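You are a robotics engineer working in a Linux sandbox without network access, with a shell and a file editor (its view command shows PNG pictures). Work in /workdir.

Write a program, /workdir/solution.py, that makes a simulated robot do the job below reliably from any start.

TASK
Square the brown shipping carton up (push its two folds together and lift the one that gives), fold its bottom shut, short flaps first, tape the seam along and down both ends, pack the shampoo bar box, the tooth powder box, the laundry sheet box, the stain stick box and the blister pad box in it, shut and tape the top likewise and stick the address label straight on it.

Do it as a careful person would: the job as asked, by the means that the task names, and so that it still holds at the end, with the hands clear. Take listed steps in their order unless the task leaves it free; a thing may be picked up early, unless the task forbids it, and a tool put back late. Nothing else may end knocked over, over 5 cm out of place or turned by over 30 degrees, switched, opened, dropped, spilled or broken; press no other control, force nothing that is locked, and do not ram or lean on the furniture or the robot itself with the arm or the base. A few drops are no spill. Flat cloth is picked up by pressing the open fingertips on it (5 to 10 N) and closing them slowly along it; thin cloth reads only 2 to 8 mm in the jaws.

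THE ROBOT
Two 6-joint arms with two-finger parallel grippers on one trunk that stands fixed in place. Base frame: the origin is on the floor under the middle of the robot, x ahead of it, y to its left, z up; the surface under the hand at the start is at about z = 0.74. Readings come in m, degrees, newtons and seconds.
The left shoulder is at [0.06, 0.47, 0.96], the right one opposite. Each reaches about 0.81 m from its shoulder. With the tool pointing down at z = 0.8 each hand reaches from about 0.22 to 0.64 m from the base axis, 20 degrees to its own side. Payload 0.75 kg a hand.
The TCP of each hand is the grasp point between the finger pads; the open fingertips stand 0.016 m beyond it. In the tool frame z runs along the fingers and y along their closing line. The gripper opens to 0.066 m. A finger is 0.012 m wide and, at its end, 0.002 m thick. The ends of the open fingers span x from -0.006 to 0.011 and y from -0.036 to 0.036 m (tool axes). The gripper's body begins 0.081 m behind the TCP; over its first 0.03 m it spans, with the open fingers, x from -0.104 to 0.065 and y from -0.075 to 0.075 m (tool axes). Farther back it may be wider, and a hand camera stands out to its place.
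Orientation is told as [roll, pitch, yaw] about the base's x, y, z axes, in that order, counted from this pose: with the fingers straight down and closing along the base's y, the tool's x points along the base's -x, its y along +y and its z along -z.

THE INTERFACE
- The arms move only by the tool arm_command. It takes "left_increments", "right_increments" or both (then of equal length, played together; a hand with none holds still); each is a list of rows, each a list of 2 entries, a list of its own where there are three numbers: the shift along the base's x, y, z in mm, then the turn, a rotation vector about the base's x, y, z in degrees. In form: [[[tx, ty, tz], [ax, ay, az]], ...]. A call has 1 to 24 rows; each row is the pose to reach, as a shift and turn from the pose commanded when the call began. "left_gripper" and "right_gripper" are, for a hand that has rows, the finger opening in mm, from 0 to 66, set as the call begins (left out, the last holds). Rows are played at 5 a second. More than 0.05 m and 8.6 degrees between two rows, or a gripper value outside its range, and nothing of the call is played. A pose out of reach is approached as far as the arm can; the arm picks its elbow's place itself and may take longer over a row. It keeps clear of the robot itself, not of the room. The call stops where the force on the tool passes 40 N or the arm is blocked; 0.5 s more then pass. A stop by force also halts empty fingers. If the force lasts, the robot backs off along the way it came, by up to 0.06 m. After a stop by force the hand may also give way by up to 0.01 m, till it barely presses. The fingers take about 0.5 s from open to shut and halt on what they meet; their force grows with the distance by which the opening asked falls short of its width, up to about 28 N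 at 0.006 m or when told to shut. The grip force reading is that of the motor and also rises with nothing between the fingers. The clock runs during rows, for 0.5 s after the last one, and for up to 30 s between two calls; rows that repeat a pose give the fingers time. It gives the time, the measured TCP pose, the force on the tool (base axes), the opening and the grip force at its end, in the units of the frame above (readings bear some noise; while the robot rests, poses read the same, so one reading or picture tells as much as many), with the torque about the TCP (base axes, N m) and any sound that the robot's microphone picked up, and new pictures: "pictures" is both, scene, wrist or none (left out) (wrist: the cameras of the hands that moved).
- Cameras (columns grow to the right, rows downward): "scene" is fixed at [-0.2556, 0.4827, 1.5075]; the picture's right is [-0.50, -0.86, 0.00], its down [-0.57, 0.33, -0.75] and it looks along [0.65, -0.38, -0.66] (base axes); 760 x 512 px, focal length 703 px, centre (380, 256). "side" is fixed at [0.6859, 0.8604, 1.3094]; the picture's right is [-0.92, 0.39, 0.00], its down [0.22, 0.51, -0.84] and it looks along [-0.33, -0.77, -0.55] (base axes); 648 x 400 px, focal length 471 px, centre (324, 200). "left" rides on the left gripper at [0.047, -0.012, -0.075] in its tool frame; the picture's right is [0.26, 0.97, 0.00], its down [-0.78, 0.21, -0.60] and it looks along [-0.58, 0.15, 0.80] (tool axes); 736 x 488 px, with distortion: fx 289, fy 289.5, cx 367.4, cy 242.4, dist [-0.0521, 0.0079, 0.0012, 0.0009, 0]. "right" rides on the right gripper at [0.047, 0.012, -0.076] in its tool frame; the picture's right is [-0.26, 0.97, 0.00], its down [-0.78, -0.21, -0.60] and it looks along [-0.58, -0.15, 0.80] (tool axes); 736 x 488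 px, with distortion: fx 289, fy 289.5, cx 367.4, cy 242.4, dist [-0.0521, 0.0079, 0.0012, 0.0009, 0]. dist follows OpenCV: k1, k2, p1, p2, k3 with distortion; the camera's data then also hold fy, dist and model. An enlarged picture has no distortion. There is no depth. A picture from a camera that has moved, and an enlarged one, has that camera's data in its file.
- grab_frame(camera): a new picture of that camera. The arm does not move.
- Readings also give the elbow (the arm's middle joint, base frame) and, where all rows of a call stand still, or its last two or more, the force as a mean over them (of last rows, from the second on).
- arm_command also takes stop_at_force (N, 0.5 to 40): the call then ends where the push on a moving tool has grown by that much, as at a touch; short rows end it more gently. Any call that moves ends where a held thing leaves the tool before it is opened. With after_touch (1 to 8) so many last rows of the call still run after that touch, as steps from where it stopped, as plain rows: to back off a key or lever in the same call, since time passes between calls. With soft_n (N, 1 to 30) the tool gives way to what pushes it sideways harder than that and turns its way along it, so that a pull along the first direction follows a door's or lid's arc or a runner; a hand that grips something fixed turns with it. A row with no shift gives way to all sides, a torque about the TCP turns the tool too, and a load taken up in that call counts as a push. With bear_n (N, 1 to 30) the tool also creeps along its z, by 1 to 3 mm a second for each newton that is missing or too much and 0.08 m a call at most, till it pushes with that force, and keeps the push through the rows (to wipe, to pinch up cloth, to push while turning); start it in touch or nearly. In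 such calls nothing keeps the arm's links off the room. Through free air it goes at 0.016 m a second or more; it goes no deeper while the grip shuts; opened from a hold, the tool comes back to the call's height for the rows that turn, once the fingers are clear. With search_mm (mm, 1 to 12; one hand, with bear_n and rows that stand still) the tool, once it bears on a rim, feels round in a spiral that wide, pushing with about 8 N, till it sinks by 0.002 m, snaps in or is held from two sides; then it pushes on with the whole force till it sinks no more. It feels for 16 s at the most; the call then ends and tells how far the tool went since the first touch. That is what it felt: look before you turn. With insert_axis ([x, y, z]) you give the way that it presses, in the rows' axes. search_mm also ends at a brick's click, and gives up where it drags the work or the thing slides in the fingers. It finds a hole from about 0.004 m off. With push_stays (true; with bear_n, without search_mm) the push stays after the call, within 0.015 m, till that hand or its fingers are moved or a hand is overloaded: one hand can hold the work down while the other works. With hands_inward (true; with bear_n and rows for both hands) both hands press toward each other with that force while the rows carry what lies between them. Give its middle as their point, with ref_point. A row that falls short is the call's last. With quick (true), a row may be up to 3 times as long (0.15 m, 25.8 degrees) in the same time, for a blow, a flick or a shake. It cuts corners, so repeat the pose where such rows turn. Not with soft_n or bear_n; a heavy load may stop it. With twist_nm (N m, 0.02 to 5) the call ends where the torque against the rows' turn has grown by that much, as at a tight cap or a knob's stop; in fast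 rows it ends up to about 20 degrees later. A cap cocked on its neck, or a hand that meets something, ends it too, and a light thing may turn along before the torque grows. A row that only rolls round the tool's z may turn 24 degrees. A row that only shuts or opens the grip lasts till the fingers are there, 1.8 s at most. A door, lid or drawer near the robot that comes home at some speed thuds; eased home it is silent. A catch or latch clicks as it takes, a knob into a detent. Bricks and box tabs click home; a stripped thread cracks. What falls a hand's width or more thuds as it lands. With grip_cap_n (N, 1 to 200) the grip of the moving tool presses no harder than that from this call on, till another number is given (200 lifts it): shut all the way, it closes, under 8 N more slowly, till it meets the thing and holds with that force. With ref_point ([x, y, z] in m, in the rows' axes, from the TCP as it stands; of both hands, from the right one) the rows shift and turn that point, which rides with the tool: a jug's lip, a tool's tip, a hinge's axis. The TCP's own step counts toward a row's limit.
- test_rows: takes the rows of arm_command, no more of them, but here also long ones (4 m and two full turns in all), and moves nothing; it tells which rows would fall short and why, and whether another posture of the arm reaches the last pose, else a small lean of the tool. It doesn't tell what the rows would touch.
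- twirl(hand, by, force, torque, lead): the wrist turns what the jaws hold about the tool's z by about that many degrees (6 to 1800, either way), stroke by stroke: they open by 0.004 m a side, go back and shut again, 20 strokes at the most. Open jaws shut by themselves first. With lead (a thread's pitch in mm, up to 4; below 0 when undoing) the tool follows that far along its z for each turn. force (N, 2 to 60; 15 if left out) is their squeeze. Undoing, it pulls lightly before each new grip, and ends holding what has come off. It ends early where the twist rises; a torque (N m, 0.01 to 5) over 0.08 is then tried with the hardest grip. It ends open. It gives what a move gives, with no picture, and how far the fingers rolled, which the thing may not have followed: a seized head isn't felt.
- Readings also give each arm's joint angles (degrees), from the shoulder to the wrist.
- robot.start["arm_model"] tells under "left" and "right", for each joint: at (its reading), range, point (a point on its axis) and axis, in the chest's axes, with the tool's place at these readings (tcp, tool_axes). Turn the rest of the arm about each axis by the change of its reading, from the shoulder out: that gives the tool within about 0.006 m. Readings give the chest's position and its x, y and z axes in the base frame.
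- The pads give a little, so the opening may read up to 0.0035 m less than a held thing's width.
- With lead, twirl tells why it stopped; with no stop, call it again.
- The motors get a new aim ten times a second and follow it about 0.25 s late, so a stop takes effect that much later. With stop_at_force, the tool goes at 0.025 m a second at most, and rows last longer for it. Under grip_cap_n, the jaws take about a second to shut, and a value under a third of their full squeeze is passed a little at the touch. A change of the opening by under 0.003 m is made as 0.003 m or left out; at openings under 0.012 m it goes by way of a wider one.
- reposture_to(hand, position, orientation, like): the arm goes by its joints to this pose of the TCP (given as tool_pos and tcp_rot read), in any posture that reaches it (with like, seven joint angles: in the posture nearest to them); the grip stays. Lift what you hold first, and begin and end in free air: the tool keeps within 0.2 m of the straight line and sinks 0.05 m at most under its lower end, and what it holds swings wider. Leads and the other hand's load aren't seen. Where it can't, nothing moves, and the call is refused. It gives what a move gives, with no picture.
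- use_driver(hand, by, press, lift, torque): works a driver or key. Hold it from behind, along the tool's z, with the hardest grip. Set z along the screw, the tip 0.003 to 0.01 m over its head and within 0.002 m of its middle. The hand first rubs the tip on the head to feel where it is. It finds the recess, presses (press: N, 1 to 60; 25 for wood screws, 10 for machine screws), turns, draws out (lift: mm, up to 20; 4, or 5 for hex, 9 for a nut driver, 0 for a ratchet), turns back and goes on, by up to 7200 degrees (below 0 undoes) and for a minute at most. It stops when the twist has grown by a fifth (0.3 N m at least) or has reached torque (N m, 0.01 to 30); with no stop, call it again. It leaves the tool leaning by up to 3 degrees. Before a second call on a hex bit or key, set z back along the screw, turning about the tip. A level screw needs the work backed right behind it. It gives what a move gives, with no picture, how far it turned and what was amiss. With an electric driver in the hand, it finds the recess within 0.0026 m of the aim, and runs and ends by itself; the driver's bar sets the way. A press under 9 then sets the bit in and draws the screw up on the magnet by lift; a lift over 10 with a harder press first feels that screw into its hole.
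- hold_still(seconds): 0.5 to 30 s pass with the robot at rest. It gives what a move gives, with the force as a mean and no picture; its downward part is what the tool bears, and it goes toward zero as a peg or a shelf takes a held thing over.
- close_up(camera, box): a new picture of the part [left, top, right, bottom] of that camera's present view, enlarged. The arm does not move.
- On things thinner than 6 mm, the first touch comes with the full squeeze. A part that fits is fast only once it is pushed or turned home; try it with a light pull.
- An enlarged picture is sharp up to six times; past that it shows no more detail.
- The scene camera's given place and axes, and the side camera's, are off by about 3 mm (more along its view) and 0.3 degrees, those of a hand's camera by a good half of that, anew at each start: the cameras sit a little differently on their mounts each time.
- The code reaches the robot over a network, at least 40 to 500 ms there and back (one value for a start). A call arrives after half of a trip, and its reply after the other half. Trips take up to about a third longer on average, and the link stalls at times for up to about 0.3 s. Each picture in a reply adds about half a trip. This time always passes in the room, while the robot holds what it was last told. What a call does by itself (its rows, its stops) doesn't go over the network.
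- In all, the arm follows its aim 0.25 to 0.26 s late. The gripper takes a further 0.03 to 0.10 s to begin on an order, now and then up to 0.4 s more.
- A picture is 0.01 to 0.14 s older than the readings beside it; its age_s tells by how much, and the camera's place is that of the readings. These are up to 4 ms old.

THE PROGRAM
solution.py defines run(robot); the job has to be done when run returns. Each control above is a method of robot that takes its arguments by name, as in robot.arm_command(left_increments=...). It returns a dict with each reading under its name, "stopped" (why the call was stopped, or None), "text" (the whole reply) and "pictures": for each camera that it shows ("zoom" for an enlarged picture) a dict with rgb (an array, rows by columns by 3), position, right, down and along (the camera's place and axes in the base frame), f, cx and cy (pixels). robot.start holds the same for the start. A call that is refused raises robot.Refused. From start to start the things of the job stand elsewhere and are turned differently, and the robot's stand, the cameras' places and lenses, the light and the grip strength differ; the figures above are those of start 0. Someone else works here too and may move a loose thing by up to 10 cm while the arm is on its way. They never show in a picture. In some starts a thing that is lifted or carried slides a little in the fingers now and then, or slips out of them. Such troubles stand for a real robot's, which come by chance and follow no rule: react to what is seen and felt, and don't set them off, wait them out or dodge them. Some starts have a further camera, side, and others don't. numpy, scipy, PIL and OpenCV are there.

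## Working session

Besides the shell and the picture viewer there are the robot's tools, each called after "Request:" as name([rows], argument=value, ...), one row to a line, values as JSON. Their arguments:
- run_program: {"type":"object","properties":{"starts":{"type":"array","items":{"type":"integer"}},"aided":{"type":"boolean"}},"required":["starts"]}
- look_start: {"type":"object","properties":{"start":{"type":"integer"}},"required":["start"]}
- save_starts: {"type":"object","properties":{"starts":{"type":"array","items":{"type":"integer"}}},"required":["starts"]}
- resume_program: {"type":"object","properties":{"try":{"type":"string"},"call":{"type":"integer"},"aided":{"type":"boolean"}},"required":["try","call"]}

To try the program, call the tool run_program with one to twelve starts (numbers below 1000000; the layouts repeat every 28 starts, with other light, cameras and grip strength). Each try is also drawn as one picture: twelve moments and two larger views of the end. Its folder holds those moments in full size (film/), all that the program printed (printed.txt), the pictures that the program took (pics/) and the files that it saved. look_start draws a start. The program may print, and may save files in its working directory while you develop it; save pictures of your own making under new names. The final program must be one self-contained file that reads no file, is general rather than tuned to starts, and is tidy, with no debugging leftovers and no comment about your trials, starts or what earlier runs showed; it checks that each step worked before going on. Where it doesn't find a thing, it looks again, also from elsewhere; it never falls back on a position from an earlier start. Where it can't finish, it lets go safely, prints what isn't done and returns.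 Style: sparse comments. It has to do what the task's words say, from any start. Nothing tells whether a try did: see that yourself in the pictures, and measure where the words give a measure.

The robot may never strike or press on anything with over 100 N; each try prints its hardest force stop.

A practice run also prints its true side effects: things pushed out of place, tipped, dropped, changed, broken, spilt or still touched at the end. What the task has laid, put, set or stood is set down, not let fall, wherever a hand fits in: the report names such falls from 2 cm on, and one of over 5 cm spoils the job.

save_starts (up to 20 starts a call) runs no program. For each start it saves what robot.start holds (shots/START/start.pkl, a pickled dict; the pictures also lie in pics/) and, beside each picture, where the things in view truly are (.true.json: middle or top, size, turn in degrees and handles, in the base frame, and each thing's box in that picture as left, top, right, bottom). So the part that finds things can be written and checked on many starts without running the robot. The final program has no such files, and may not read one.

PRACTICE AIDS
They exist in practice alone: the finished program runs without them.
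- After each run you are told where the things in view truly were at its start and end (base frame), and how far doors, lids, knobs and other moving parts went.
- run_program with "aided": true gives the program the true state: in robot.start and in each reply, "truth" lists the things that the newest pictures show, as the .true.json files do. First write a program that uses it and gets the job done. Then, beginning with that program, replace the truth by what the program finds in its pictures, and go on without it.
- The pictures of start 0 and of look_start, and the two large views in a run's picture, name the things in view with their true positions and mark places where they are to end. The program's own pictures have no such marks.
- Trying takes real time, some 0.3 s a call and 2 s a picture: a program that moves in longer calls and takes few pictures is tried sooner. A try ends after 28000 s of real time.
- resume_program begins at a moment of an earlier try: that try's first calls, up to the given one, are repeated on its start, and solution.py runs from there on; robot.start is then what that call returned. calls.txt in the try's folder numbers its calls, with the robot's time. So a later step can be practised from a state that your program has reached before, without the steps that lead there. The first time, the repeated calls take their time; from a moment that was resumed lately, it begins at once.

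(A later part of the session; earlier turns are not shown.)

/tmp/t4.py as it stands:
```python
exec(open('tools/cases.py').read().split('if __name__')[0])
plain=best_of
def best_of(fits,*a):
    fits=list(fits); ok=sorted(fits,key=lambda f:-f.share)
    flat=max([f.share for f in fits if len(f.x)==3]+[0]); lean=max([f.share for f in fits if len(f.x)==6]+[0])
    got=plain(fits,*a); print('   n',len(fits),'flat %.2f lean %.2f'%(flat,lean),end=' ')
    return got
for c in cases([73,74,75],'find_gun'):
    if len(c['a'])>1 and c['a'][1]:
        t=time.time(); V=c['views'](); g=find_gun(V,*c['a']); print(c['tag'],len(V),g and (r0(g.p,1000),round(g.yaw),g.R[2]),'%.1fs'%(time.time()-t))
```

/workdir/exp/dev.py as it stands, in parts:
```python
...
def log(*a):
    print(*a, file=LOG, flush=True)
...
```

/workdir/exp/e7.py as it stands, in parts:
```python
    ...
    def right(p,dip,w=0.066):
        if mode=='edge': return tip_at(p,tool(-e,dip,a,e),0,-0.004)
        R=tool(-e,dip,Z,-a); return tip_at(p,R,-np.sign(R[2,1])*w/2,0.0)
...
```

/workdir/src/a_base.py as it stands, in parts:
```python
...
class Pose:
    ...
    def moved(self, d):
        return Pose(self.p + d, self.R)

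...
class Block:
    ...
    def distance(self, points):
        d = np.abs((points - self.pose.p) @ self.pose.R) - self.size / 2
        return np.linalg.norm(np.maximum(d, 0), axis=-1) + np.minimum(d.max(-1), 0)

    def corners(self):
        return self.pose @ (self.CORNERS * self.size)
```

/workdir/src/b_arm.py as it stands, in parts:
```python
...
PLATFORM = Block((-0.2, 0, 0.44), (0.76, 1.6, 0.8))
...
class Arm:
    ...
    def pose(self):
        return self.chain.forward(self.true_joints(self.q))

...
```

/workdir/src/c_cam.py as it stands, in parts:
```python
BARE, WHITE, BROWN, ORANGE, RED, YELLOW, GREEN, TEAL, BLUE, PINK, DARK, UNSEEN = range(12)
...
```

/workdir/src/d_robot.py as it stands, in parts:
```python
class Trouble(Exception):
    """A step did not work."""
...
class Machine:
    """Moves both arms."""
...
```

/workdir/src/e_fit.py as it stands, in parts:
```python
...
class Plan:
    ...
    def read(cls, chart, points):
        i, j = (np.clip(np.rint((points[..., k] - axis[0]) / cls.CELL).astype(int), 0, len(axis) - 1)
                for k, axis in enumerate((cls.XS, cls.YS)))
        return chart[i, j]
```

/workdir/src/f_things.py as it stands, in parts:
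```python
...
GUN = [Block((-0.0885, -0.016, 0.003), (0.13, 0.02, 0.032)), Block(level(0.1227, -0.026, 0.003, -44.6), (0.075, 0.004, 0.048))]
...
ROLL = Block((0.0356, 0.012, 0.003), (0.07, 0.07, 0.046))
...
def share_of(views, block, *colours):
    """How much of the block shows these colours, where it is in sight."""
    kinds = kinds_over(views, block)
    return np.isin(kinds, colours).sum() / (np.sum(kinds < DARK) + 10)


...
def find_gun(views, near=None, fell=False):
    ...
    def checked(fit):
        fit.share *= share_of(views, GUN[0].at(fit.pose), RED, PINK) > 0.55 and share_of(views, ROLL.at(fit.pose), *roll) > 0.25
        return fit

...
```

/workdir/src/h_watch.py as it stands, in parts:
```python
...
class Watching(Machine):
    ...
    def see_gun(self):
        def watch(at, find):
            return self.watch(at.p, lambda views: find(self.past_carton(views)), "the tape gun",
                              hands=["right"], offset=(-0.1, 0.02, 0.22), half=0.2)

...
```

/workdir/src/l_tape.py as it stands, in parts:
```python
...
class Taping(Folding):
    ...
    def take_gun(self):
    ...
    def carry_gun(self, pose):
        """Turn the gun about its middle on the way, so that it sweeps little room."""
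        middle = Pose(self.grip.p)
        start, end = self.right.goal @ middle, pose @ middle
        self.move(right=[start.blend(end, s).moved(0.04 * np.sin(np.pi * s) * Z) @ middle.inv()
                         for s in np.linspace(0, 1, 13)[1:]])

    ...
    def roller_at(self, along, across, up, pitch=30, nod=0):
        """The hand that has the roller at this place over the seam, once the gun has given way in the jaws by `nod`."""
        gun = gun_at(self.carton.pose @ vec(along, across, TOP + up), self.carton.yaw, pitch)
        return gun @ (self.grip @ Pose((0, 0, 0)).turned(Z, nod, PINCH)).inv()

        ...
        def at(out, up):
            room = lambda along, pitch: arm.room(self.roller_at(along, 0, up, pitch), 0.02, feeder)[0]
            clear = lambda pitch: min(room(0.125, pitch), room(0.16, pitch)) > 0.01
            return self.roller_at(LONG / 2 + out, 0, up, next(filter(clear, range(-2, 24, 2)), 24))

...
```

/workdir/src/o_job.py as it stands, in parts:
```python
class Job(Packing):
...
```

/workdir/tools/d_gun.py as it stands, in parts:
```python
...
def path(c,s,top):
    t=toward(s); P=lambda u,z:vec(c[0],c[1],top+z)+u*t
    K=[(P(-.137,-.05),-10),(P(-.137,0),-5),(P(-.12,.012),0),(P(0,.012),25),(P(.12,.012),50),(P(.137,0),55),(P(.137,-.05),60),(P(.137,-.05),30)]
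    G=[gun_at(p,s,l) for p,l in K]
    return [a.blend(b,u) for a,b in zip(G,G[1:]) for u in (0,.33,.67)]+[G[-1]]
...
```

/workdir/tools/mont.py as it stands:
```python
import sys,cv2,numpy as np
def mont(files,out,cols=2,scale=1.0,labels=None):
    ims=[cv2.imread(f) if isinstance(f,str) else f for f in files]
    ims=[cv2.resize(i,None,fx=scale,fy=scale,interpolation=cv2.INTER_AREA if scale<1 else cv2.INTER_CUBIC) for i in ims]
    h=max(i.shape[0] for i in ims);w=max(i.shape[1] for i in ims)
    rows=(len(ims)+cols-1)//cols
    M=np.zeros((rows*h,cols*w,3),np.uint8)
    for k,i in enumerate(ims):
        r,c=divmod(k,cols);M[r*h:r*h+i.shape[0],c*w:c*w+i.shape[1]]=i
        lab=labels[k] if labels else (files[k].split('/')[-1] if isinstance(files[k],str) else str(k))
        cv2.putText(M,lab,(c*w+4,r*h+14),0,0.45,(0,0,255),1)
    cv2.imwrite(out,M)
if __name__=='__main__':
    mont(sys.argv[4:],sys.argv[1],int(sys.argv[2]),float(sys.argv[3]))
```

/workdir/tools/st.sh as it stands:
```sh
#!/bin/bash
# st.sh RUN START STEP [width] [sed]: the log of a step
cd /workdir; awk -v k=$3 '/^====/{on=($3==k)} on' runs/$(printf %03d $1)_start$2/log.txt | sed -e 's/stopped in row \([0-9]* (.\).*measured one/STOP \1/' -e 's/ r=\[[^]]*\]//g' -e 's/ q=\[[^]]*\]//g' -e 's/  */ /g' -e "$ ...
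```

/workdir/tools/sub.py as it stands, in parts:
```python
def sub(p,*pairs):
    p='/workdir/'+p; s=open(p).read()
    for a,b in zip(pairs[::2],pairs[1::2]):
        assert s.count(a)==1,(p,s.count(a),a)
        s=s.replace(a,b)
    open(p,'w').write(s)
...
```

Request:
resume_program(try="077_start731125", call=178)

```text
start 731125: the program ran to its end; ended at 756 s after 284 calls; force stops 0; side effects: none; picture: runs/078_start731125/film.png
truly, at the start (base frame, m): brown shipping carton middle [0.293, 0.069, 0.742], turned -90.0 degrees; shampoo bar box middle [0.388, 0.483, 0.757], turned 154.0 degrees; brown shipping carton inside top [0.249, 0.069, 0.828], turned -90.0 degrees; tooth powder box middle [0.26, 0.483, 0.758], turned -83.0 degrees; laundry sheet box middle [0.318, 0.314, 0.755], turned -169.0 degrees; stain stick box middle [0.579, 0.354, 0.756], turned -153.0 degrees; blister pad box middle [0.564, 0.072, 0.753], turned -122.0 degrees; address label middle [0.527, -0.458, 0.815], turned -69.0 degrees; brown shipping carton left wall middle [0.293, 0.104, 0.749], turned to 2.0 degrees (shut 90.0, open 0.0); brown shipping carton back wall middle [0.292, -0.101, 0.752], turned to 178.0 degrees (shut 90.0, open 0.0); brown shipping carton front bottom flap middle [0.199, 0.07, 0.742], turned to 0.0 degrees (shut 90.0, open 0.0); brown shipping carton left bottom flap middle [0.203, 0.105, 0.749], turned to 0.0 degrees (shut 90.0, open 0.0); brown shipping carton front top flap middle [0.387, 0.068, 0.742], turned to 0.0 degrees (shut 90.0, open 0.0); brown shipping carton left top flap middle [0.383, 0.103, 0.749], turned to 0.0 degrees (shut 90.0, open 0.0); brown shipping carton back bottom flap middle [0.198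, -0.1, 0.752], turned to 0.0 degrees (shut 90.0, open 0.0); brown shipping carton back top flap middle [0.386, -0.102, 0.752], turned to 0.0 degrees (shut 90.0, open 0.0)
truly, at the end (base frame, m): brown shipping carton middle [0.293, -0.022, 0.876], turned -77.0 degrees; shampoo bar box middle [0.388, 0.483, 0.757], turned 154.0 degrees; brown shipping carton inside top [0.378, -0.002, 0.921], turned -77.0 degrees; tooth powder box middle [0.26, 0.483, 0.758], turned -83.0 degrees; laundry sheet box middle [0.318, 0.314, 0.755], turned -169.0 degrees; stain stick box middle [0.579, 0.354, 0.756], turned -153.0 degrees; blister pad box middle [0.461, 0.585, 0.753], turned -165.0 degrees; address label middle [0.527, -0.458, 0.815], turned -69.0 degrees; brown shipping carton right bottom flap middle [0.396, -0.079, 0.925], turned to 87.4 degrees (shut 90.0, open 0.0); brown shipping carton right wall middle [0.406, -0.121, 0.876], turned to 89.9 degrees (shut 90.0, open 0.0); brown shipping carton left bottom flap middle [0.36, 0.074, 0.925], turned to 87.4 degrees (shut 90.0, open 0.0); brown shipping carton left wall middle [0.35, 0.116, 0.876], turned to 89.9 degrees (shut 90.0, open 0.0); brown shipping carton back bottom flap middle [0.429, 0.01, 0.954], turned to 51.9 degrees (shut 90.0, open 0.0); brown shipping carton front bottom flap middle [0.326, -0.015, 0.954], turned to 51.9 degrees (shut 90.0, open 0.0); brown shipping carton back wall middle [0.462, 0.017, 0.876], turned to 90.1 degrees (shut 90.0, open 0.0); brown shipping carton right top flap middle [0.406, -0.121, 0.787], turned to 0.0 degrees (shut 90.0, open 0.0)
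truly, parts that move: brown shipping carton left wall turns from 90 (shut) to 0 (open) degrees: 2 at the start, 2 to 90.2 on the way, 89.9 at the end; brown shipping carton back wall turns from 90 (shut) to 0 (open) degrees: 178 at the start, 89.8 to 178 on the way, 90.1 at the end; brown shipping carton front bottom flap turns from 90 (shut) to 0 (open) degrees: 0 at the start, 0 to 90.3 on the way, 51.9 at the end; brown shipping carton left bottom flap turns from 90 (shut) to 0 (open) degrees: 0 at the start, 0 to 90 on the way, 87.4 at the end; brown shipping carton front top flap turns from 90 (shut) to 0 (open) degrees: 0 at the start, 0 to 1.4 on the way, 0.2 at the end; brown shipping carton left top flap turns from 90 (shut) to 0 (open) degrees: 0 at the start, 0 to 0.2 on the way, 0.2 at the end; brown shipping carton back bottom flap turns from 90 (shut) to 0 (open) degrees: 0 at the start, 0 to 90.3 on the way, 51.9 at the end; brown shipping carton back top flap turns from 90 (shut) to 0 (open) degrees: 0 at the start, -1 to 0.7 on the way, 0.7 at the end
Gave up: something is in the right hand's way. Not done: drop 3; drop 4
```

```bash
cd /workdir && for k in 9 10 11; do tools/st.sh 78 731125 $k 150 | grep -v -E "back_off|open_free|see_carton|find_carton|see_gun:|\] f:|put_gun:(2|5|6|8|11|12|14)|take_gun:(7|8|9) " | sed 's/# f=.*//' | cut -c1-110; done | head -120
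```

```text
==== [180] 9 drop 1 t=293 rt=117
 see find_gun [367, -305, 769]/-3
 share take_gun 0.93
[188] take_gun:12 | r [290 -321 780] d=[1.3 -0.9 -0.3] F=[1 2 3] w=59.6 
[189] take_gun:13 | r [290 -320 779] d=[1.1 -0.4 -0.6] F=[1 2 4] w=21.6 
[190] take_gun:22 | r [365 -325 967] d=[-2.1 -1.2 -3.2] F=[-6 -4 -6] w=21.6 
[191] take_gun:26 | r [335 -323 1047] d=[-2.1 -0.8 -2.7] F=[0 1 -10] w=21.6 
!!!! [196] drop 1: dropped on purpose
==== [196] 9 recover t=319 rt=205
 see find_gun [334, -332, 769]/10
 see find_gun [334, -332, 769]/10
 share take_gun 0.94
[220] take_gun:12 | r [266 -366 781] d=[1.0 -1.2 -0.3] F=[2 1 4] w=59.6 
[221] take_gun:13 | r [266 -365 780] d=[0.6 -1.2 -0.7] F=[0 1 6] w=21.8 
[222] take_gun:22 | r [416 -337 965] d=[-1.7 -0.9 -4.3] F=[-8 -3 -6] w=21.6 
[223] take_gun:26 | r [388 -343 1047] d=[-0.6 -1.3 -2.7] F=[2 1 -10] w=21.6 
[225] see_grip:3 | r [378 -320 1050] d=[-1.3 -0.5 -0.1] F=[1 0 1] w=21.6 
 see find_held_gun [-10, 18, 85]/177
[229] put_gun:9 | r [287 -312 813] d=[0.8 0.9 0.2] F=[1 2 3] w=21.6 
==== [232] 9 drop 1 t=376 rt=352
==== [232] 10 drop 2 t=376 rt=352
 see find_gun [370, -304, 769]/-2
 share take_gun 0.91
[239] take_gun:12 | r [293 -320 780] d=[0.7 0.1 -0.4] F=[0 2 2] w=59.6 
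[240] take_gun:13 | r [293 -320 779] d=[0.5 0.0 -0.6] F=[1 1 4] w=21.6 
[241] take_gun:22 | r [369 -324 966] d=[-2.0 -1.1 -3.8] F=[-6 -4 -6] w=21.6 
[242] take_gun:26 | r [341 -323 1048] d=[-0.6 -1.0 -2.2] F=[1 0 -10] w=21.6 
!!!! [247] drop 2: dropped on purpose
==== [247] 10 recover t=401 rt=413
 see find_gun [262, -263, 811]/9
 see find_gun [259, -258, 804]/10
[268] topple_gun:13 | r [304 -320 905] d=[1.2 -1.7 0.8] F=[-6 0 2] w=0.0 
[269] topple_gun:14 | r [292 -246 915] d=[-0.3 -1.4 0.1] F=[0 1 -6] w=0.0 
 see find_gun [256, -250, 769]/36
!!!! [278] recover: the arms were stopped: out of reach
==== [278] 10 recover t=458 rt=573
 see find_gun [248, -213, 810]/25
 see find_gun [249, -215, 808]/25
[299] topple_gun:13 | r [248 -139 903] d=[0.4 0.4 1.5] F=[-3 -8 0] w=0.0 
[300] topple_gun:14 | r [279 -208 913] d=[-0.4 -0.4 0.7] F=[0 0 -6] w=0.0 
!!!! [304] recover: the arms were stopped: out of reach
==== [304] 10 recover t=497 rt=687
 see find_gun [260, -278, 803]/-12
 see find_gun [259, -278, 804]/-12
 share take_gun 0.92
[330] take_gun:12 | r [191 -276 853] d=[0.2 -0.7 1.0] F=[1 1 4] w=59.9 
[331] take_gun:13 | r [191 -276 852] d=[-0.1 -0.3 0.6] F=[0 3 5] w=22.1 
[332] take_gun:22 | r [319 -317 970] d=[-1.2 1.3 -2.0] F=[2 2 -8] w=21.6 
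[333] take_gun:26 | r [291 -311 1049] d=[-0.5 1.0 -2.9] F=[1 1 -9] w=21.6 
[335] see_grip:3 | r [378 -319 1048] d=[-0.7 -0.1 -1.7] F=[-1 0 -1] w=21.6 
 see find_held_gun [-22, 18, 83]/178
[339] put_gun:9 | r [284 -313 806] d=[-0.9 0.1 -0.4] F=[0 1 3] w=21.6 
==== [342] 10 drop 2 t=562 rt=872
==== [342] 11 drop 3 t=562 rt=872
 see find_gun [366, -304, 769]/-3
 share take_gun 0.93
[350] take_gun:12 | r [290 -319 781] d=[1.5 -0.9 1.2] F=[0 1 2] w=59.6 
[351] take_gun:13 | r [289 -319 781] d=[1.2 -0.5 0.7] F=[2 1 4] w=21.8 
[352] take_gun:22 | r [366 -322 967] d=[-1.1 0.8 -3.0] F=[-6 -4 -7] w=21.6 
[353] take_gun:26 | r [336 -320 1047] d=[-1.1 1.1 -2.6] F=[1 0 -10] w=21.6 
!!!! [358] drop 3: dropped on purpose
==== [358] 11 recover t=588 rt=937
 see find_gun [551, -171, 788]/-114
 see find_gun [552, -171, 788]/-114
[381] topple_gun:13 | r [483 -184 907] d=[-0.6 1.6 1.8] F=[2 1 3] w=0.0 
[382] topple_gun:14 | r [552 -214 916] d=[-0.3 1.5 0.8] F=[2 1 -5] w=0.0 
 see find_gun [625, -201, 769]/-81
!!!! [390] recover: something is in the right hand's way
==== [390] 11 recover t=649 rt=1073
 see find_gun [626, -200, 769]/-80
 see find_gun [625, -200, 769]/-80
!!!! [412] recover: something is in the right hand's way
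==== [412] 11 recover t=683 rt=1155
 see find_gun [626, -200, 769]/-80
 see find_gun [626, -201, 769]/-80
!!!! [434] recover: something is in the right hand's way
==== [434] 11 recover t=714 rt=1219
 see find_gun [626, -201, 769]/-80
 see find_gun [625, -201, 769]/-81
!!!! [456] recover: something is in the right hand's way
end 462 756.1 1304.7239980697632
```

View /workdir/runs/078_start731125/film.png

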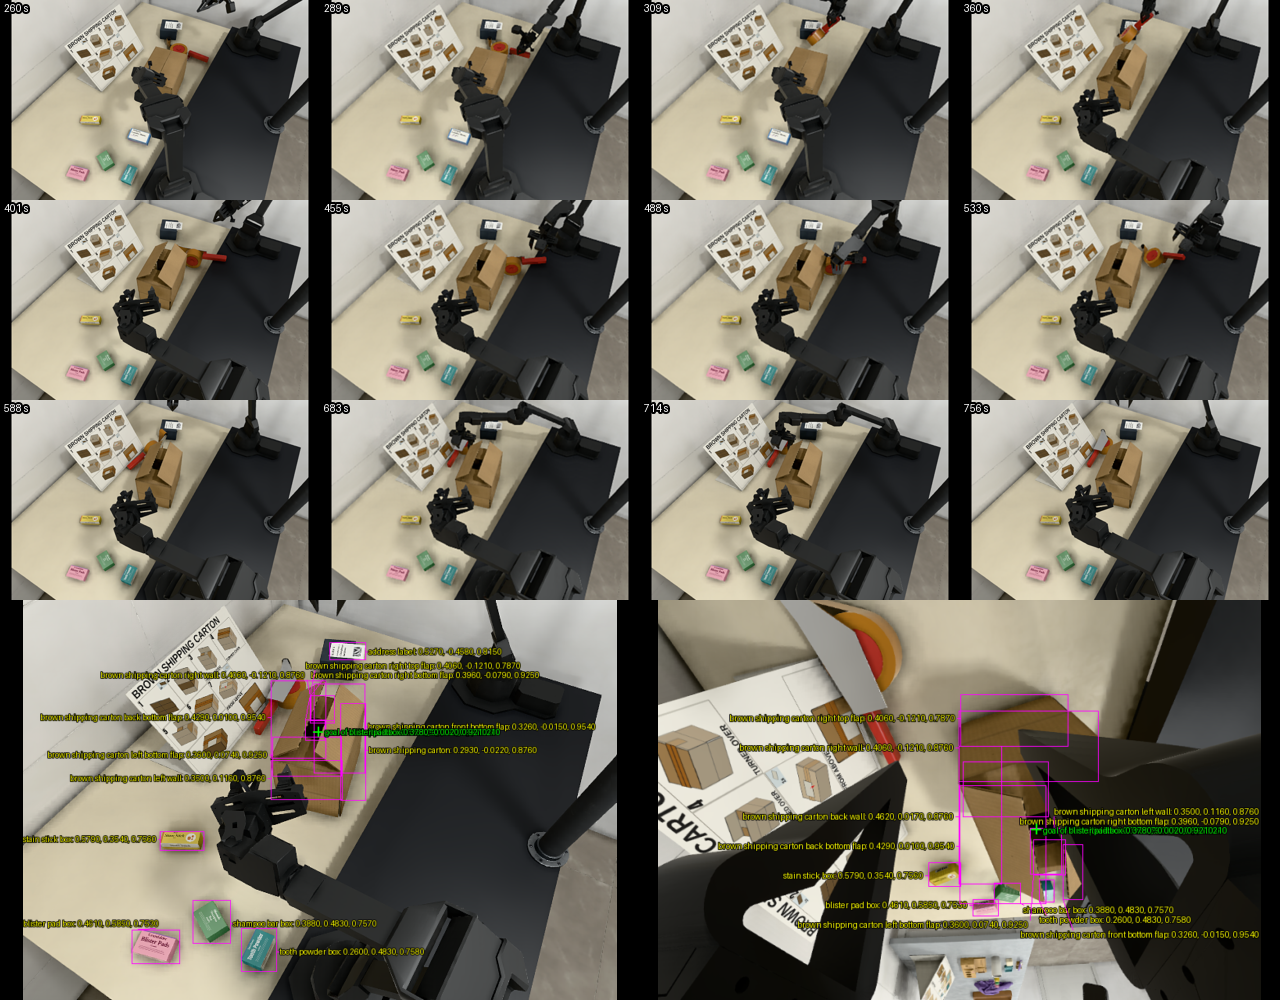

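```bash
cd /workdir && grep -a -E "^\[(27[0-8]|30[1-4]|26[0-7])\]|see find_gun" runs/078_start731125/log.txt | sed -n 5,22p | cut -c1-330; sed -n 150,166p src/b_arm.py; python tools/mont.py view/m.png 3 0.6 $(python - <<'E'
import subprocess,sys
sys.path.insert(0,'/workdir/tools')
import glob,os
d='/workdir/runs/078_start731125'
calls=[int(l.split()[0]) for l in open(d+'/calls.txt') if 'grab' in l or 'close' in l]
pics=[p for p in sorted(glob.glob(d+'/pics/*.png'),key=lambda p:int(os.path.basename(p).split('_')[0])) if '/000_' not in p]
w=dict(zip(calls[::-1],pics[::-1]))
print(*[w[k] for k in sorted(w) if k in (266,267,274,275,297,298)])
E
)
```

```text
  see find_gun [262, -263, 811]/9
[262] see_gun:6  | r [160 -283 1032] d=[-2.0 0.4 0.7] r=[0.2 0.5 0.1] F=[-2 -4 -4] w=66.1 q=[66 -33 126 -5 80 66] # f=?/?/?/?
[265] see_gun:7  | r [80 -305 991] d=[-0.5 -1.1 1.6] r=[0.5 -0.0 -0.1] F=[1 4 4] w=66.1 q=[93 -41 138 -9 78 94] # f=?/?/?/?
  see find_gun [259, -258, 804]/10
[270] see_gun:6  | r [158 -279 1025] d=[-0.4 -0.2 1.3] r=[-0.2 -0.1 -0.2] F=[2 4 2] w=66.1 q=[94 -45 141 -37 69 -140] # f=?/?/?/?
[273] see_gun:7  | r [69 -257 989] d=[1.1 -1.0 -0.4] r=[-0.2 -0.0 -0.6] F=[0 1 3] w=66.1 q=[117 -37 142 -35 69 -145] # f=?/?/?/?
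  see find_gun [256, -250, 769]/36
[277] take_gun:7  | r [209 -307 861] d=[-0.5 0.7 0.2] r=[0.3 0.2 -0.4] F=[1 1 3] w=59.9 q=[47 -9 143 0 49 10] # f=?/?/?/?
[278] take_gun:8  | r [209 -306 839] d=[-0.0 -0.0 -0.0] r=[0.0 0.0 0.0] F=[1 1 3] w=59.9 q=[47 -5 144 0 43 10] # f=?/?/?/? || right hand out of reach approached as far as the arm can: row 1 (row 1: the arm would meet the robot's body; short by 0.003 m and 0.0 degrees)
  see find_gun [248, -213, 810]/25
  see find_gun [249, -215, 808]/25
[301] see_gun:6  | r [150 -234 1028] d=[0.6 0.6 0.6] r=[0.0 0.4 -0.0] F=[-1 6 2] w=66.1 q=[100 -29 133 -44 74 -99] # f=?/?/?/?
[304] see_gun:7  | r [93 -364 996] d=[-0.0 -0.0 -0.0] r=[0.0 0.0 0.0] F=[-2 3 3] w=66.1 q=[143 -49 149 -34 103 -67] # f=?/?/?/? || right hand out of reach approached as far as the arm can: row 5 (row 5: the arm would meet the robot's body; short by 0.01 m and 0.0 degrees)
  see find_gun [260, -278, 803]/-12
  see find_gun [259, -278, 804]/-12
  see find_gun [366, -304, 769]/-3
  see find_gun [551, -171, 788]/-114
  see find_gun [552, -171, 788]/-114

    def learn(self):
        """Put what the free arm is off by down to the model."""
        off = np.clip(self.q - self.aim, -1, 1)
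        self.drift, self.bias = np.clip(self.drift + 0.35 * off, -1, 1), np.clip(self.bias + 0.65 * off, -1, 1)
        self.aim = self.q.copy()

    def ease(self, poses):
        """The least margin of these poses to the joints' limits and to a straight wrist (degrees)."""
        return min(min(margin, q[4] - 6) for q, margin in map(self.chain.solve, poses))

    def drawn_in(self, pose, margin=4):
        """The pose, brought toward the shoulder as far as it takes to reach it."""
        way = unit((self.chain.shoulder - pose.p) * (1, 1, 0))
        return next((p for p in (pose.moved(d * way) for d in np.arange(0, 0.2, 0.01))
                     if self.chain.solve(p)[1] > margin), pose)
```

View /workdir/view/m.png

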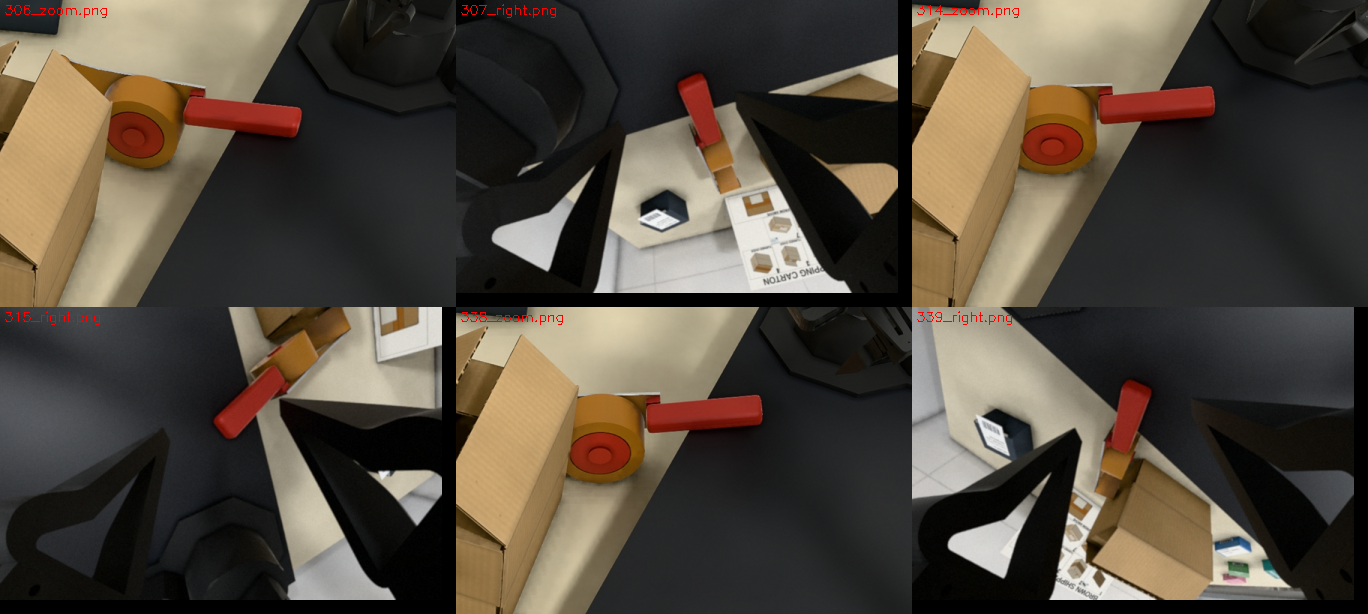

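```bash
cd /workdir && python - <<'E'
exec(open('tools/sub.py').read())
sub('src/h_watch.py','''offset=(-0.1, 0.02, 0.22), half=0.2)''','''offset=(max(-0.1, 0.24 - at.p[0]), 0.02, 0.22), half=0.2)''')
sub('src/f_things.py','''        fit.share *= share_of(views, GUN[0].at(fit.pose), RED, PINK) > 0.55 and share_of(views, ROLL.at(fit.pose), *roll) > 0.25
''','''        handle = GUN[0].at(fit.pose)
        fit.share *= share_of(views, handle, RED, PINK) > 0.55 and share_of(views, ROLL.at(fit.pose), *roll) > 0.25
        fit.share *= PLATFORM.distance(handle.corners()).min() > -0.015
''')
E
cat > exp/drop3.py <<'E'
HELP = False
plain_steps, plain_move = Job.steps, Machine.move
def release(s):
    plain_move(s, grip={'right': 34}, rest=4, may_stop=True)
    plain_move(s, right=s.right.goal.moved(0.02 * Z - 0.09 * s.right.goal.R[:, 2]), may_stop=True)
    plain_move(s, grip={'right': 0}, rest=3, may_stop=True)
    raise Trouble("dropped on purpose")
def move(s, left=None, right=None, **k):
    cut = getattr(s, 'cut', None)
    if cut and isinstance(right, list) and len(right) == cut[0] and s.right.cargo == 'gun':
        s.cut = None; plain_move(s, right=right[:cut[1]], **k); release(s)
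    return plain_move(s, left, right, **k)
Machine.move = move
def drop_steps(s):
    rng = np.random.default_rng(int(abs(s.fixed['scene'].pose.p[0]) * 1e5))
    def drop(k):
        def f():
            if k in s.dropped: return
            s.dropped.add(k); s.cut = (12, int(rng.integers(1, 9))) if k == 2 else (8, int(rng.integers(4, 9)))
            log('NOTE cut', s.cut); s.take_gun(); s.carry_gun(s.roller_at(0.08, 0, 0.09))
        return f
    s.dropped = set()
    return plain_steps(s)[:8] + [("drop %d" % k, drop(k)) for k in range(3)]
Job.steps = drop_steps
E
python tools/wrap.py; ./build.sh exp/drop3.py && python /tmp/t4.py | awk '{print $7,$10,$11,$12,$13}' | tr '\n' ';'
```

```text
073/261851#32 ([437, -297, 769], -3,;073/668756#51 ([467, -377, 769], 17,;073/668756#52 ([467, -377, 769], 17,;074/301472#53 ([439, -391, 769], 44,;074/301472#54 ([439, -391, 769], 43,;075/731125#37 ([310, -322, 795], 6,;075/731125#38 ([309, -320, 797], 7,;075/731125#39 ([310, -322, 795], 6,;075/731125#40 ([309, -320, 797], 7,;075/731125#42 ([311, -315, 794], 5,;075/731125#43 ([311, -312, 798], 5,;075/731125#44 ([312, -315, 793], 5,;075/731125#45 ([306, -296, 813], 13,;075/731125#46 ([311, -313, 798], 4,;075/731125#47 ([311, -313, 797], 5,;075/731125#49 ([311, -315, 794], 4,;075/731125#50 ([311, -313, 797], 5,;075/731125#51 ([312, -314, 796], 5,;075/731125#53 ([310, -313, 799], 2,;075/731125#54 ([311, -312, 800], 5,;075/731125#55 ([311, -314, 798], 5,;
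```

Request:
run_program(starts=[29,45,42,54,30,28,41,37,52,47], aided=true)

```text
start 29: the program ran to its end; ended at 515 s after 343 calls; force stops 0; side effects: none; picture: runs/079_start29/film.png
truly, at the start (base frame, m): brown shipping carton middle [0.322, -0.007, 0.742], turned -84.0 degrees; shampoo bar box middle [0.305, 0.198, 0.757], turned 100.0 degrees; brown shipping carton inside top [0.278, -0.011, 0.828], turned -84.0 degrees; tooth powder box middle [0.362, 0.366, 0.758], turned 18.0 degrees; laundry sheet box middle [0.509, 0.338, 0.755], turned 149.0 degrees; stain stick box middle [0.244, 0.333, 0.756], turned -129.0 degrees; blister pad box middle [0.556, 0.142, 0.753], turned -24.0 degrees; address label middle [0.599, -0.459, 0.815], turned -121.0 degrees; brown shipping carton back wall middle [0.339, -0.176, 0.752], turned to 178.0 degrees (shut 90.0, open 0.0); brown shipping carton back top flap middle [0.433, -0.167, 0.752], turned to 0.0 degrees (shut 90.0, open 0.0); brown shipping carton back bottom flap middle [0.246, -0.185, 0.752], turned to 0.0 degrees (shut 90.0, open 0.0); brown shipping carton left wall middle [0.319, 0.028, 0.749], turned to 2.0 degrees (shut 90.0, open 0.0); brown shipping carton front top flap middle [0.416, 0.003, 0.742], turned to 0.0 degrees (shut 90.0, open 0.0); brown shipping carton front bottom flap middle [0.229, -0.016, 0.742], turned to 0.0 degrees (shut 90.0, open 0.0); brown shipping carton left top flap middle [0.408, 0.037, 0.749], turned to 0.0 degrees (shut 90.0, open 0.0); brown shipping carton left bottom flap middle [0.229, 0.019, 0.749], turned to 0.0 degrees (shut 90.0, open 0.0)
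truly, at the end (base frame, m): brown shipping carton middle [0.295, -0.01, 0.876], turned -85.0 degrees; shampoo bar box middle [0.486, 0.481, 0.757], turned 1.0 degrees; brown shipping carton inside top [0.382, -0.002, 0.921], turned -85.0 degrees; tooth powder box middle [0.362, 0.366, 0.758], turned 18.0 degrees; laundry sheet box middle [0.509, 0.338, 0.755], turned 149.0 degrees; stain stick box middle [0.244, 0.333, 0.756], turned -129.0 degrees; blister pad box middle [0.446, 0.281, 0.753], turned -27.0 degrees; address label middle [0.599, -0.459, 0.815], turned -121.0 degrees; red tape gun middle [0.348, -0.413, 0.769], turned 20.0 degrees; brown shipping carton left bottom flap middle [0.375, 0.077, 0.925], turned to 87.4 degrees (shut 90.0, open 0.0); brown shipping carton left wall middle [0.371, 0.12, 0.876], turned to 89.9 degrees (shut 90.0, open 0.0); brown shipping carton front bottom flap middle [0.329, -0.007, 0.954], turned to 52.1 degrees (shut 90.0, open 0.0); brown shipping carton back bottom flap middle [0.434, 0.003, 0.954], turned to 52.2 degrees (shut 90.0, open 0.0); brown shipping carton left top flap middle [0.371, 0.12, 0.787], turned to -0.0 degrees (shut 90.0, open 0.0); brown shipping carton right wall middle [0.393, -0.123, 0.876], turned to 89.9 degrees (shut 90.0, open 0.0); brown shipping carton right top flap middle [0.393, -0.123, 0.787], turned to 0.0 degrees (shut 90.0, open 0.0)
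truly, parts that move: brown shipping carton back wall turns from 90 (shut) to 0 (open) degrees: 178 at the start, 45 to 178 on the way, 90.1 at the end; brown shipping carton back top flap turns from 90 (shut) to 0 (open) degrees: 0 at the start, -0.2 to 1.8 on the way, 1.7 at the end; brown shipping carton back bottom flap turns from 90 (shut) to 0 (open) degrees: 0 at the start, -8.9 to 90.3 on the way, 52.2 at the end; brown shipping carton left wall turns from 90 (shut) to 0 (open) degrees: 2 at the start, 2 to 135 on the way, 89.9 at the end; brown shipping carton front top flap turns from 90 (shut) to 0 (open) degrees: 0 at the start, -0.3 to 1.6 on the way, -0.3 at the end; brown shipping carton front bottom flap turns from 90 (shut) to 0 (open) degrees: 0 at the start, -4.3 to 90.3 on the way, 52.1 at the end; brown shipping carton left top flap turns from 90 (shut) to 0 (open) degrees: 0 at the start, 0 to 0 on the way, -0 at the end; brown shipping carton left bottom flap turns from 90 (shut) to 0 (open) degrees: 0 at the start, 0 to 103.3 on the way, 87.4 at the end

start 45: the program ran to its end; ended at 620 s after 389 calls; force stops 0; side effects: wj gun is still touched; picture: runs/079_start45/film.png
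truly, at the start (base frame, m): brown shipping carton middle [0.293, 0.069, 0.742], turned -90.0 degrees; shampoo bar box middle [0.388, 0.483, 0.757], turned 154.0 degrees; brown shipping carton inside top [0.249, 0.069, 0.828], turned -90.0 degrees; tooth powder box middle [0.26, 0.483, 0.758], turned -83.0 degrees; laundry sheet box middle [0.318, 0.314, 0.755], turned -169.0 degrees; stain stick box middle [0.579, 0.354, 0.756], turned -153.0 degrees; blister pad box middle [0.564, 0.072, 0.753], turned -122.0 degrees; address label middle [0.527, -0.458, 0.815], turned -69.0 degrees; brown shipping carton back top flap middle [0.386, -0.102, 0.752], turned to 0.0 degrees (shut 90.0, open 0.0); brown shipping carton back wall middle [0.292, -0.101, 0.752], turned to 178.0 degrees (shut 90.0, open 0.0); brown shipping carton front top flap middle [0.387, 0.068, 0.742], turned to 0.0 degrees (shut 90.0, open 0.0); brown shipping carton left top flap middle [0.383, 0.103, 0.749], turned to 0.0 degrees (shut 90.0, open 0.0); brown shipping carton back bottom flap middle [0.198, -0.1, 0.752], turned to 0.0 degrees (shut 90.0, open 0.0); brown shipping carton left wall middle [0.293, 0.104, 0.749], turned to 2.0 degrees (shut 90.0, open 0.0); brown shipping carton front bottom flap middle [0.199, 0.07, 0.742], turned to 0.0 degrees (shut 90.0, open 0.0); brown shipping carton left bottom flap middle [0.203, 0.105, 0.749], turned to 0.0 degrees (shut 90.0, open 0.0)
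truly, at the end (base frame, m): brown shipping carton middle [0.28, -0.007, 0.876], turned -85.0 degrees; shampoo bar box middle [0.388, 0.483, 0.757], turned 154.0 degrees; brown shipping carton inside top [0.366, 0.001, 0.921], turned -85.0 degrees; tooth powder box middle [0.26, 0.483, 0.758], turned -83.0 degrees; laundry sheet box middle [0.318, 0.314, 0.755], turned -169.0 degrees; stain stick box middle [0.579, 0.354, 0.756], turned -153.0 degrees; blister pad box middle [0.463, 0.586, 0.753], turned -165.0 degrees; address label middle [0.527, -0.458, 0.815], turned -69.0 degrees; brown shipping carton left bottom flap middle [0.359, 0.079, 0.925], turned to 87.5 degrees (shut 90.0, open 0.0); brown shipping carton left wall middle [0.355, 0.122, 0.876], turned to 89.9 degrees (shut 90.0, open 0.0); brown shipping carton front bottom flap middle [0.314, -0.004, 0.954], turned to 52.3 degrees (shut 90.0, open 0.0); red tape gun middle [0.315, -0.293, 0.808], turned 23.0 degrees; brown shipping carton back bottom flap middle [0.419, 0.006, 0.954], turned to 52.3 degrees (shut 90.0, open 0.0); brown shipping carton right wall middle [0.377, -0.12, 0.876], turned to 89.9 degrees (shut 90.0, open 0.0); brown shipping carton right bottom flap middle [0.373, -0.077, 0.925], turned to 87.5 degrees (shut 90.0, open 0.0); brown shipping carton left top flap middle [0.355, 0.122, 0.787], turned to 0.2 degrees (shut 90.0, open 0.0)
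truly, parts that move: brown shipping carton back top flap turns from 90 (shut) to 0 (open) degrees: 0 at the start, -1.8 to 1 on the way, 0.8 at the end; brown shipping carton back wall turns from 90 (shut) to 0 (open) degrees: 178 at the start, 45 to 178 on the way, 90.1 at the end; brown shipping carton front top flap turns from 90 (shut) to 0 (open) degrees: 0 at the start, 0 to 3.7 on the way, 1.1 at the end; brown shipping carton left top flap turns from 90 (shut) to 0 (open) degrees: 0 at the start, 0 to 0.3 on the way, 0.2 at the end; brown shipping carton back bottom flap turns from 90 (shut) to 0 (open) degrees: 0 at the start, -8.8 to 90.3 on the way, 52.3 at the end; brown shipping carton left wall turns from 90 (shut) to 0 (open) degrees: 2 at the start, 2 to 135 on the way, 89.9 at the end; brown shipping carton front bottom flap turns from 90 (shut) to 0 (open) degrees: 0 at the start, -3.3 to 90.3 on the way, 52.3 at the end; brown shipping carton left bottom flap turns from 90 (shut) to 0 (open) degrees: 0 at the start, 0 to 105.4 on the way, 87.5 at the end
Gave up: the tape gun stands on edge. Not done: drop 1; drop 2

start 42: the program ran to its end; ended at 551 s after 387 calls; force stops 0; side effects: wj gun is still touched; picture: runs/079_start42/film.png
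truly, at the start (base frame, m): brown shipping carton middle [0.371, 0.06, 0.742], turned -94.0 degrees; shampoo bar box middle [0.429, 0.24, 0.757], turned 29.0 degrees; brown shipping carton inside top [0.326, 0.063, 0.828], turned -94.0 degrees; tooth powder box middle [0.243, 0.387, 0.758], turned -123.0 degrees; laundry sheet box middle [0.6, 0.073, 0.755], turned -116.0 degrees; stain stick box middle [0.423, 0.42, 0.756], turned 128.0 degrees; blister pad box middle [0.577, 0.256, 0.753], turned 100.0 degrees; address label middle [0.499, -0.502, 0.815], turned -112.0 degrees; brown shipping carton back wall middle [0.36, -0.109, 0.752], turned to 178.0 degrees (shut 90.0, open 0.0); brown shipping carton back bottom flap middle [0.266, -0.103, 0.752], turned to 0.0 degrees (shut 90.0, open 0.0); brown shipping carton back top flap middle [0.453, -0.115, 0.752], turned to 0.0 degrees (shut 90.0, open 0.0); brown shipping carton left wall middle [0.373, 0.096, 0.749], turned to 2.0 degrees (shut 90.0, open 0.0); brown shipping carton front bottom flap middle [0.277, 0.066, 0.742], turned to 0.0 degrees (shut 90.0, open 0.0); brown shipping carton left bottom flap middle [0.283, 0.101, 0.749], turned to 0.0 degrees (shut 90.0, open 0.0); brown shipping carton front top flap middle [0.464, 0.055, 0.742], turned to 0.0 degrees (shut 90.0, open 0.0); brown shipping carton left top flap middle [0.463, 0.09, 0.749], turned to 0.0 degrees (shut 90.0, open 0.0)
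truly, at the end (base frame, m): brown shipping carton middle [0.274, 0.003, 0.876], turned -83.0 degrees; shampoo bar box middle [0.469, 0.557, 0.757], turned 12.0 degrees; brown shipping carton inside top [0.36, 0.014, 0.921], turned -83.0 degrees; tooth powder box middle [0.243, 0.387, 0.758], turned -123.0 degrees; laundry sheet box middle [0.545, 0.46, 0.755], turned -2.0 degrees; stain stick box middle [0.423, 0.42, 0.756], turned 128.0 degrees; blister pad box middle [0.577, 0.256, 0.753], turned 100.0 degrees; address label middle [0.499, -0.502, 0.815], turned -112.0 degrees; brown shipping carton left bottom flap middle [0.35, 0.092, 0.925], turned to 87.4 degrees (shut 90.0, open 0.0); brown shipping carton left wall middle [0.344, 0.135, 0.876], turned to 89.9 degrees (shut 90.0, open 0.0); brown shipping carton front bottom flap middle [0.307, 0.007, 0.954], turned to 51.9 degrees (shut 90.0, open 0.0); brown shipping carton back bottom flap middle [0.412, 0.021, 0.954], turned to 51.8 degrees (shut 90.0, open 0.0); brown shipping carton left top flap middle [0.344, 0.135, 0.787], turned to 0.3 degrees (shut 90.0, open 0.0); brown shipping carton back wall middle [0.446, 0.025, 0.876], turned to 90.1 degrees (shut 90.0, open 0.0); brown shipping carton right bottom flap middle [0.37, -0.064, 0.925], turned to 87.4 degrees (shut 90.0, open 0.0); red tape gun middle [0.31, -0.248, 0.768], turned 40.0 degrees
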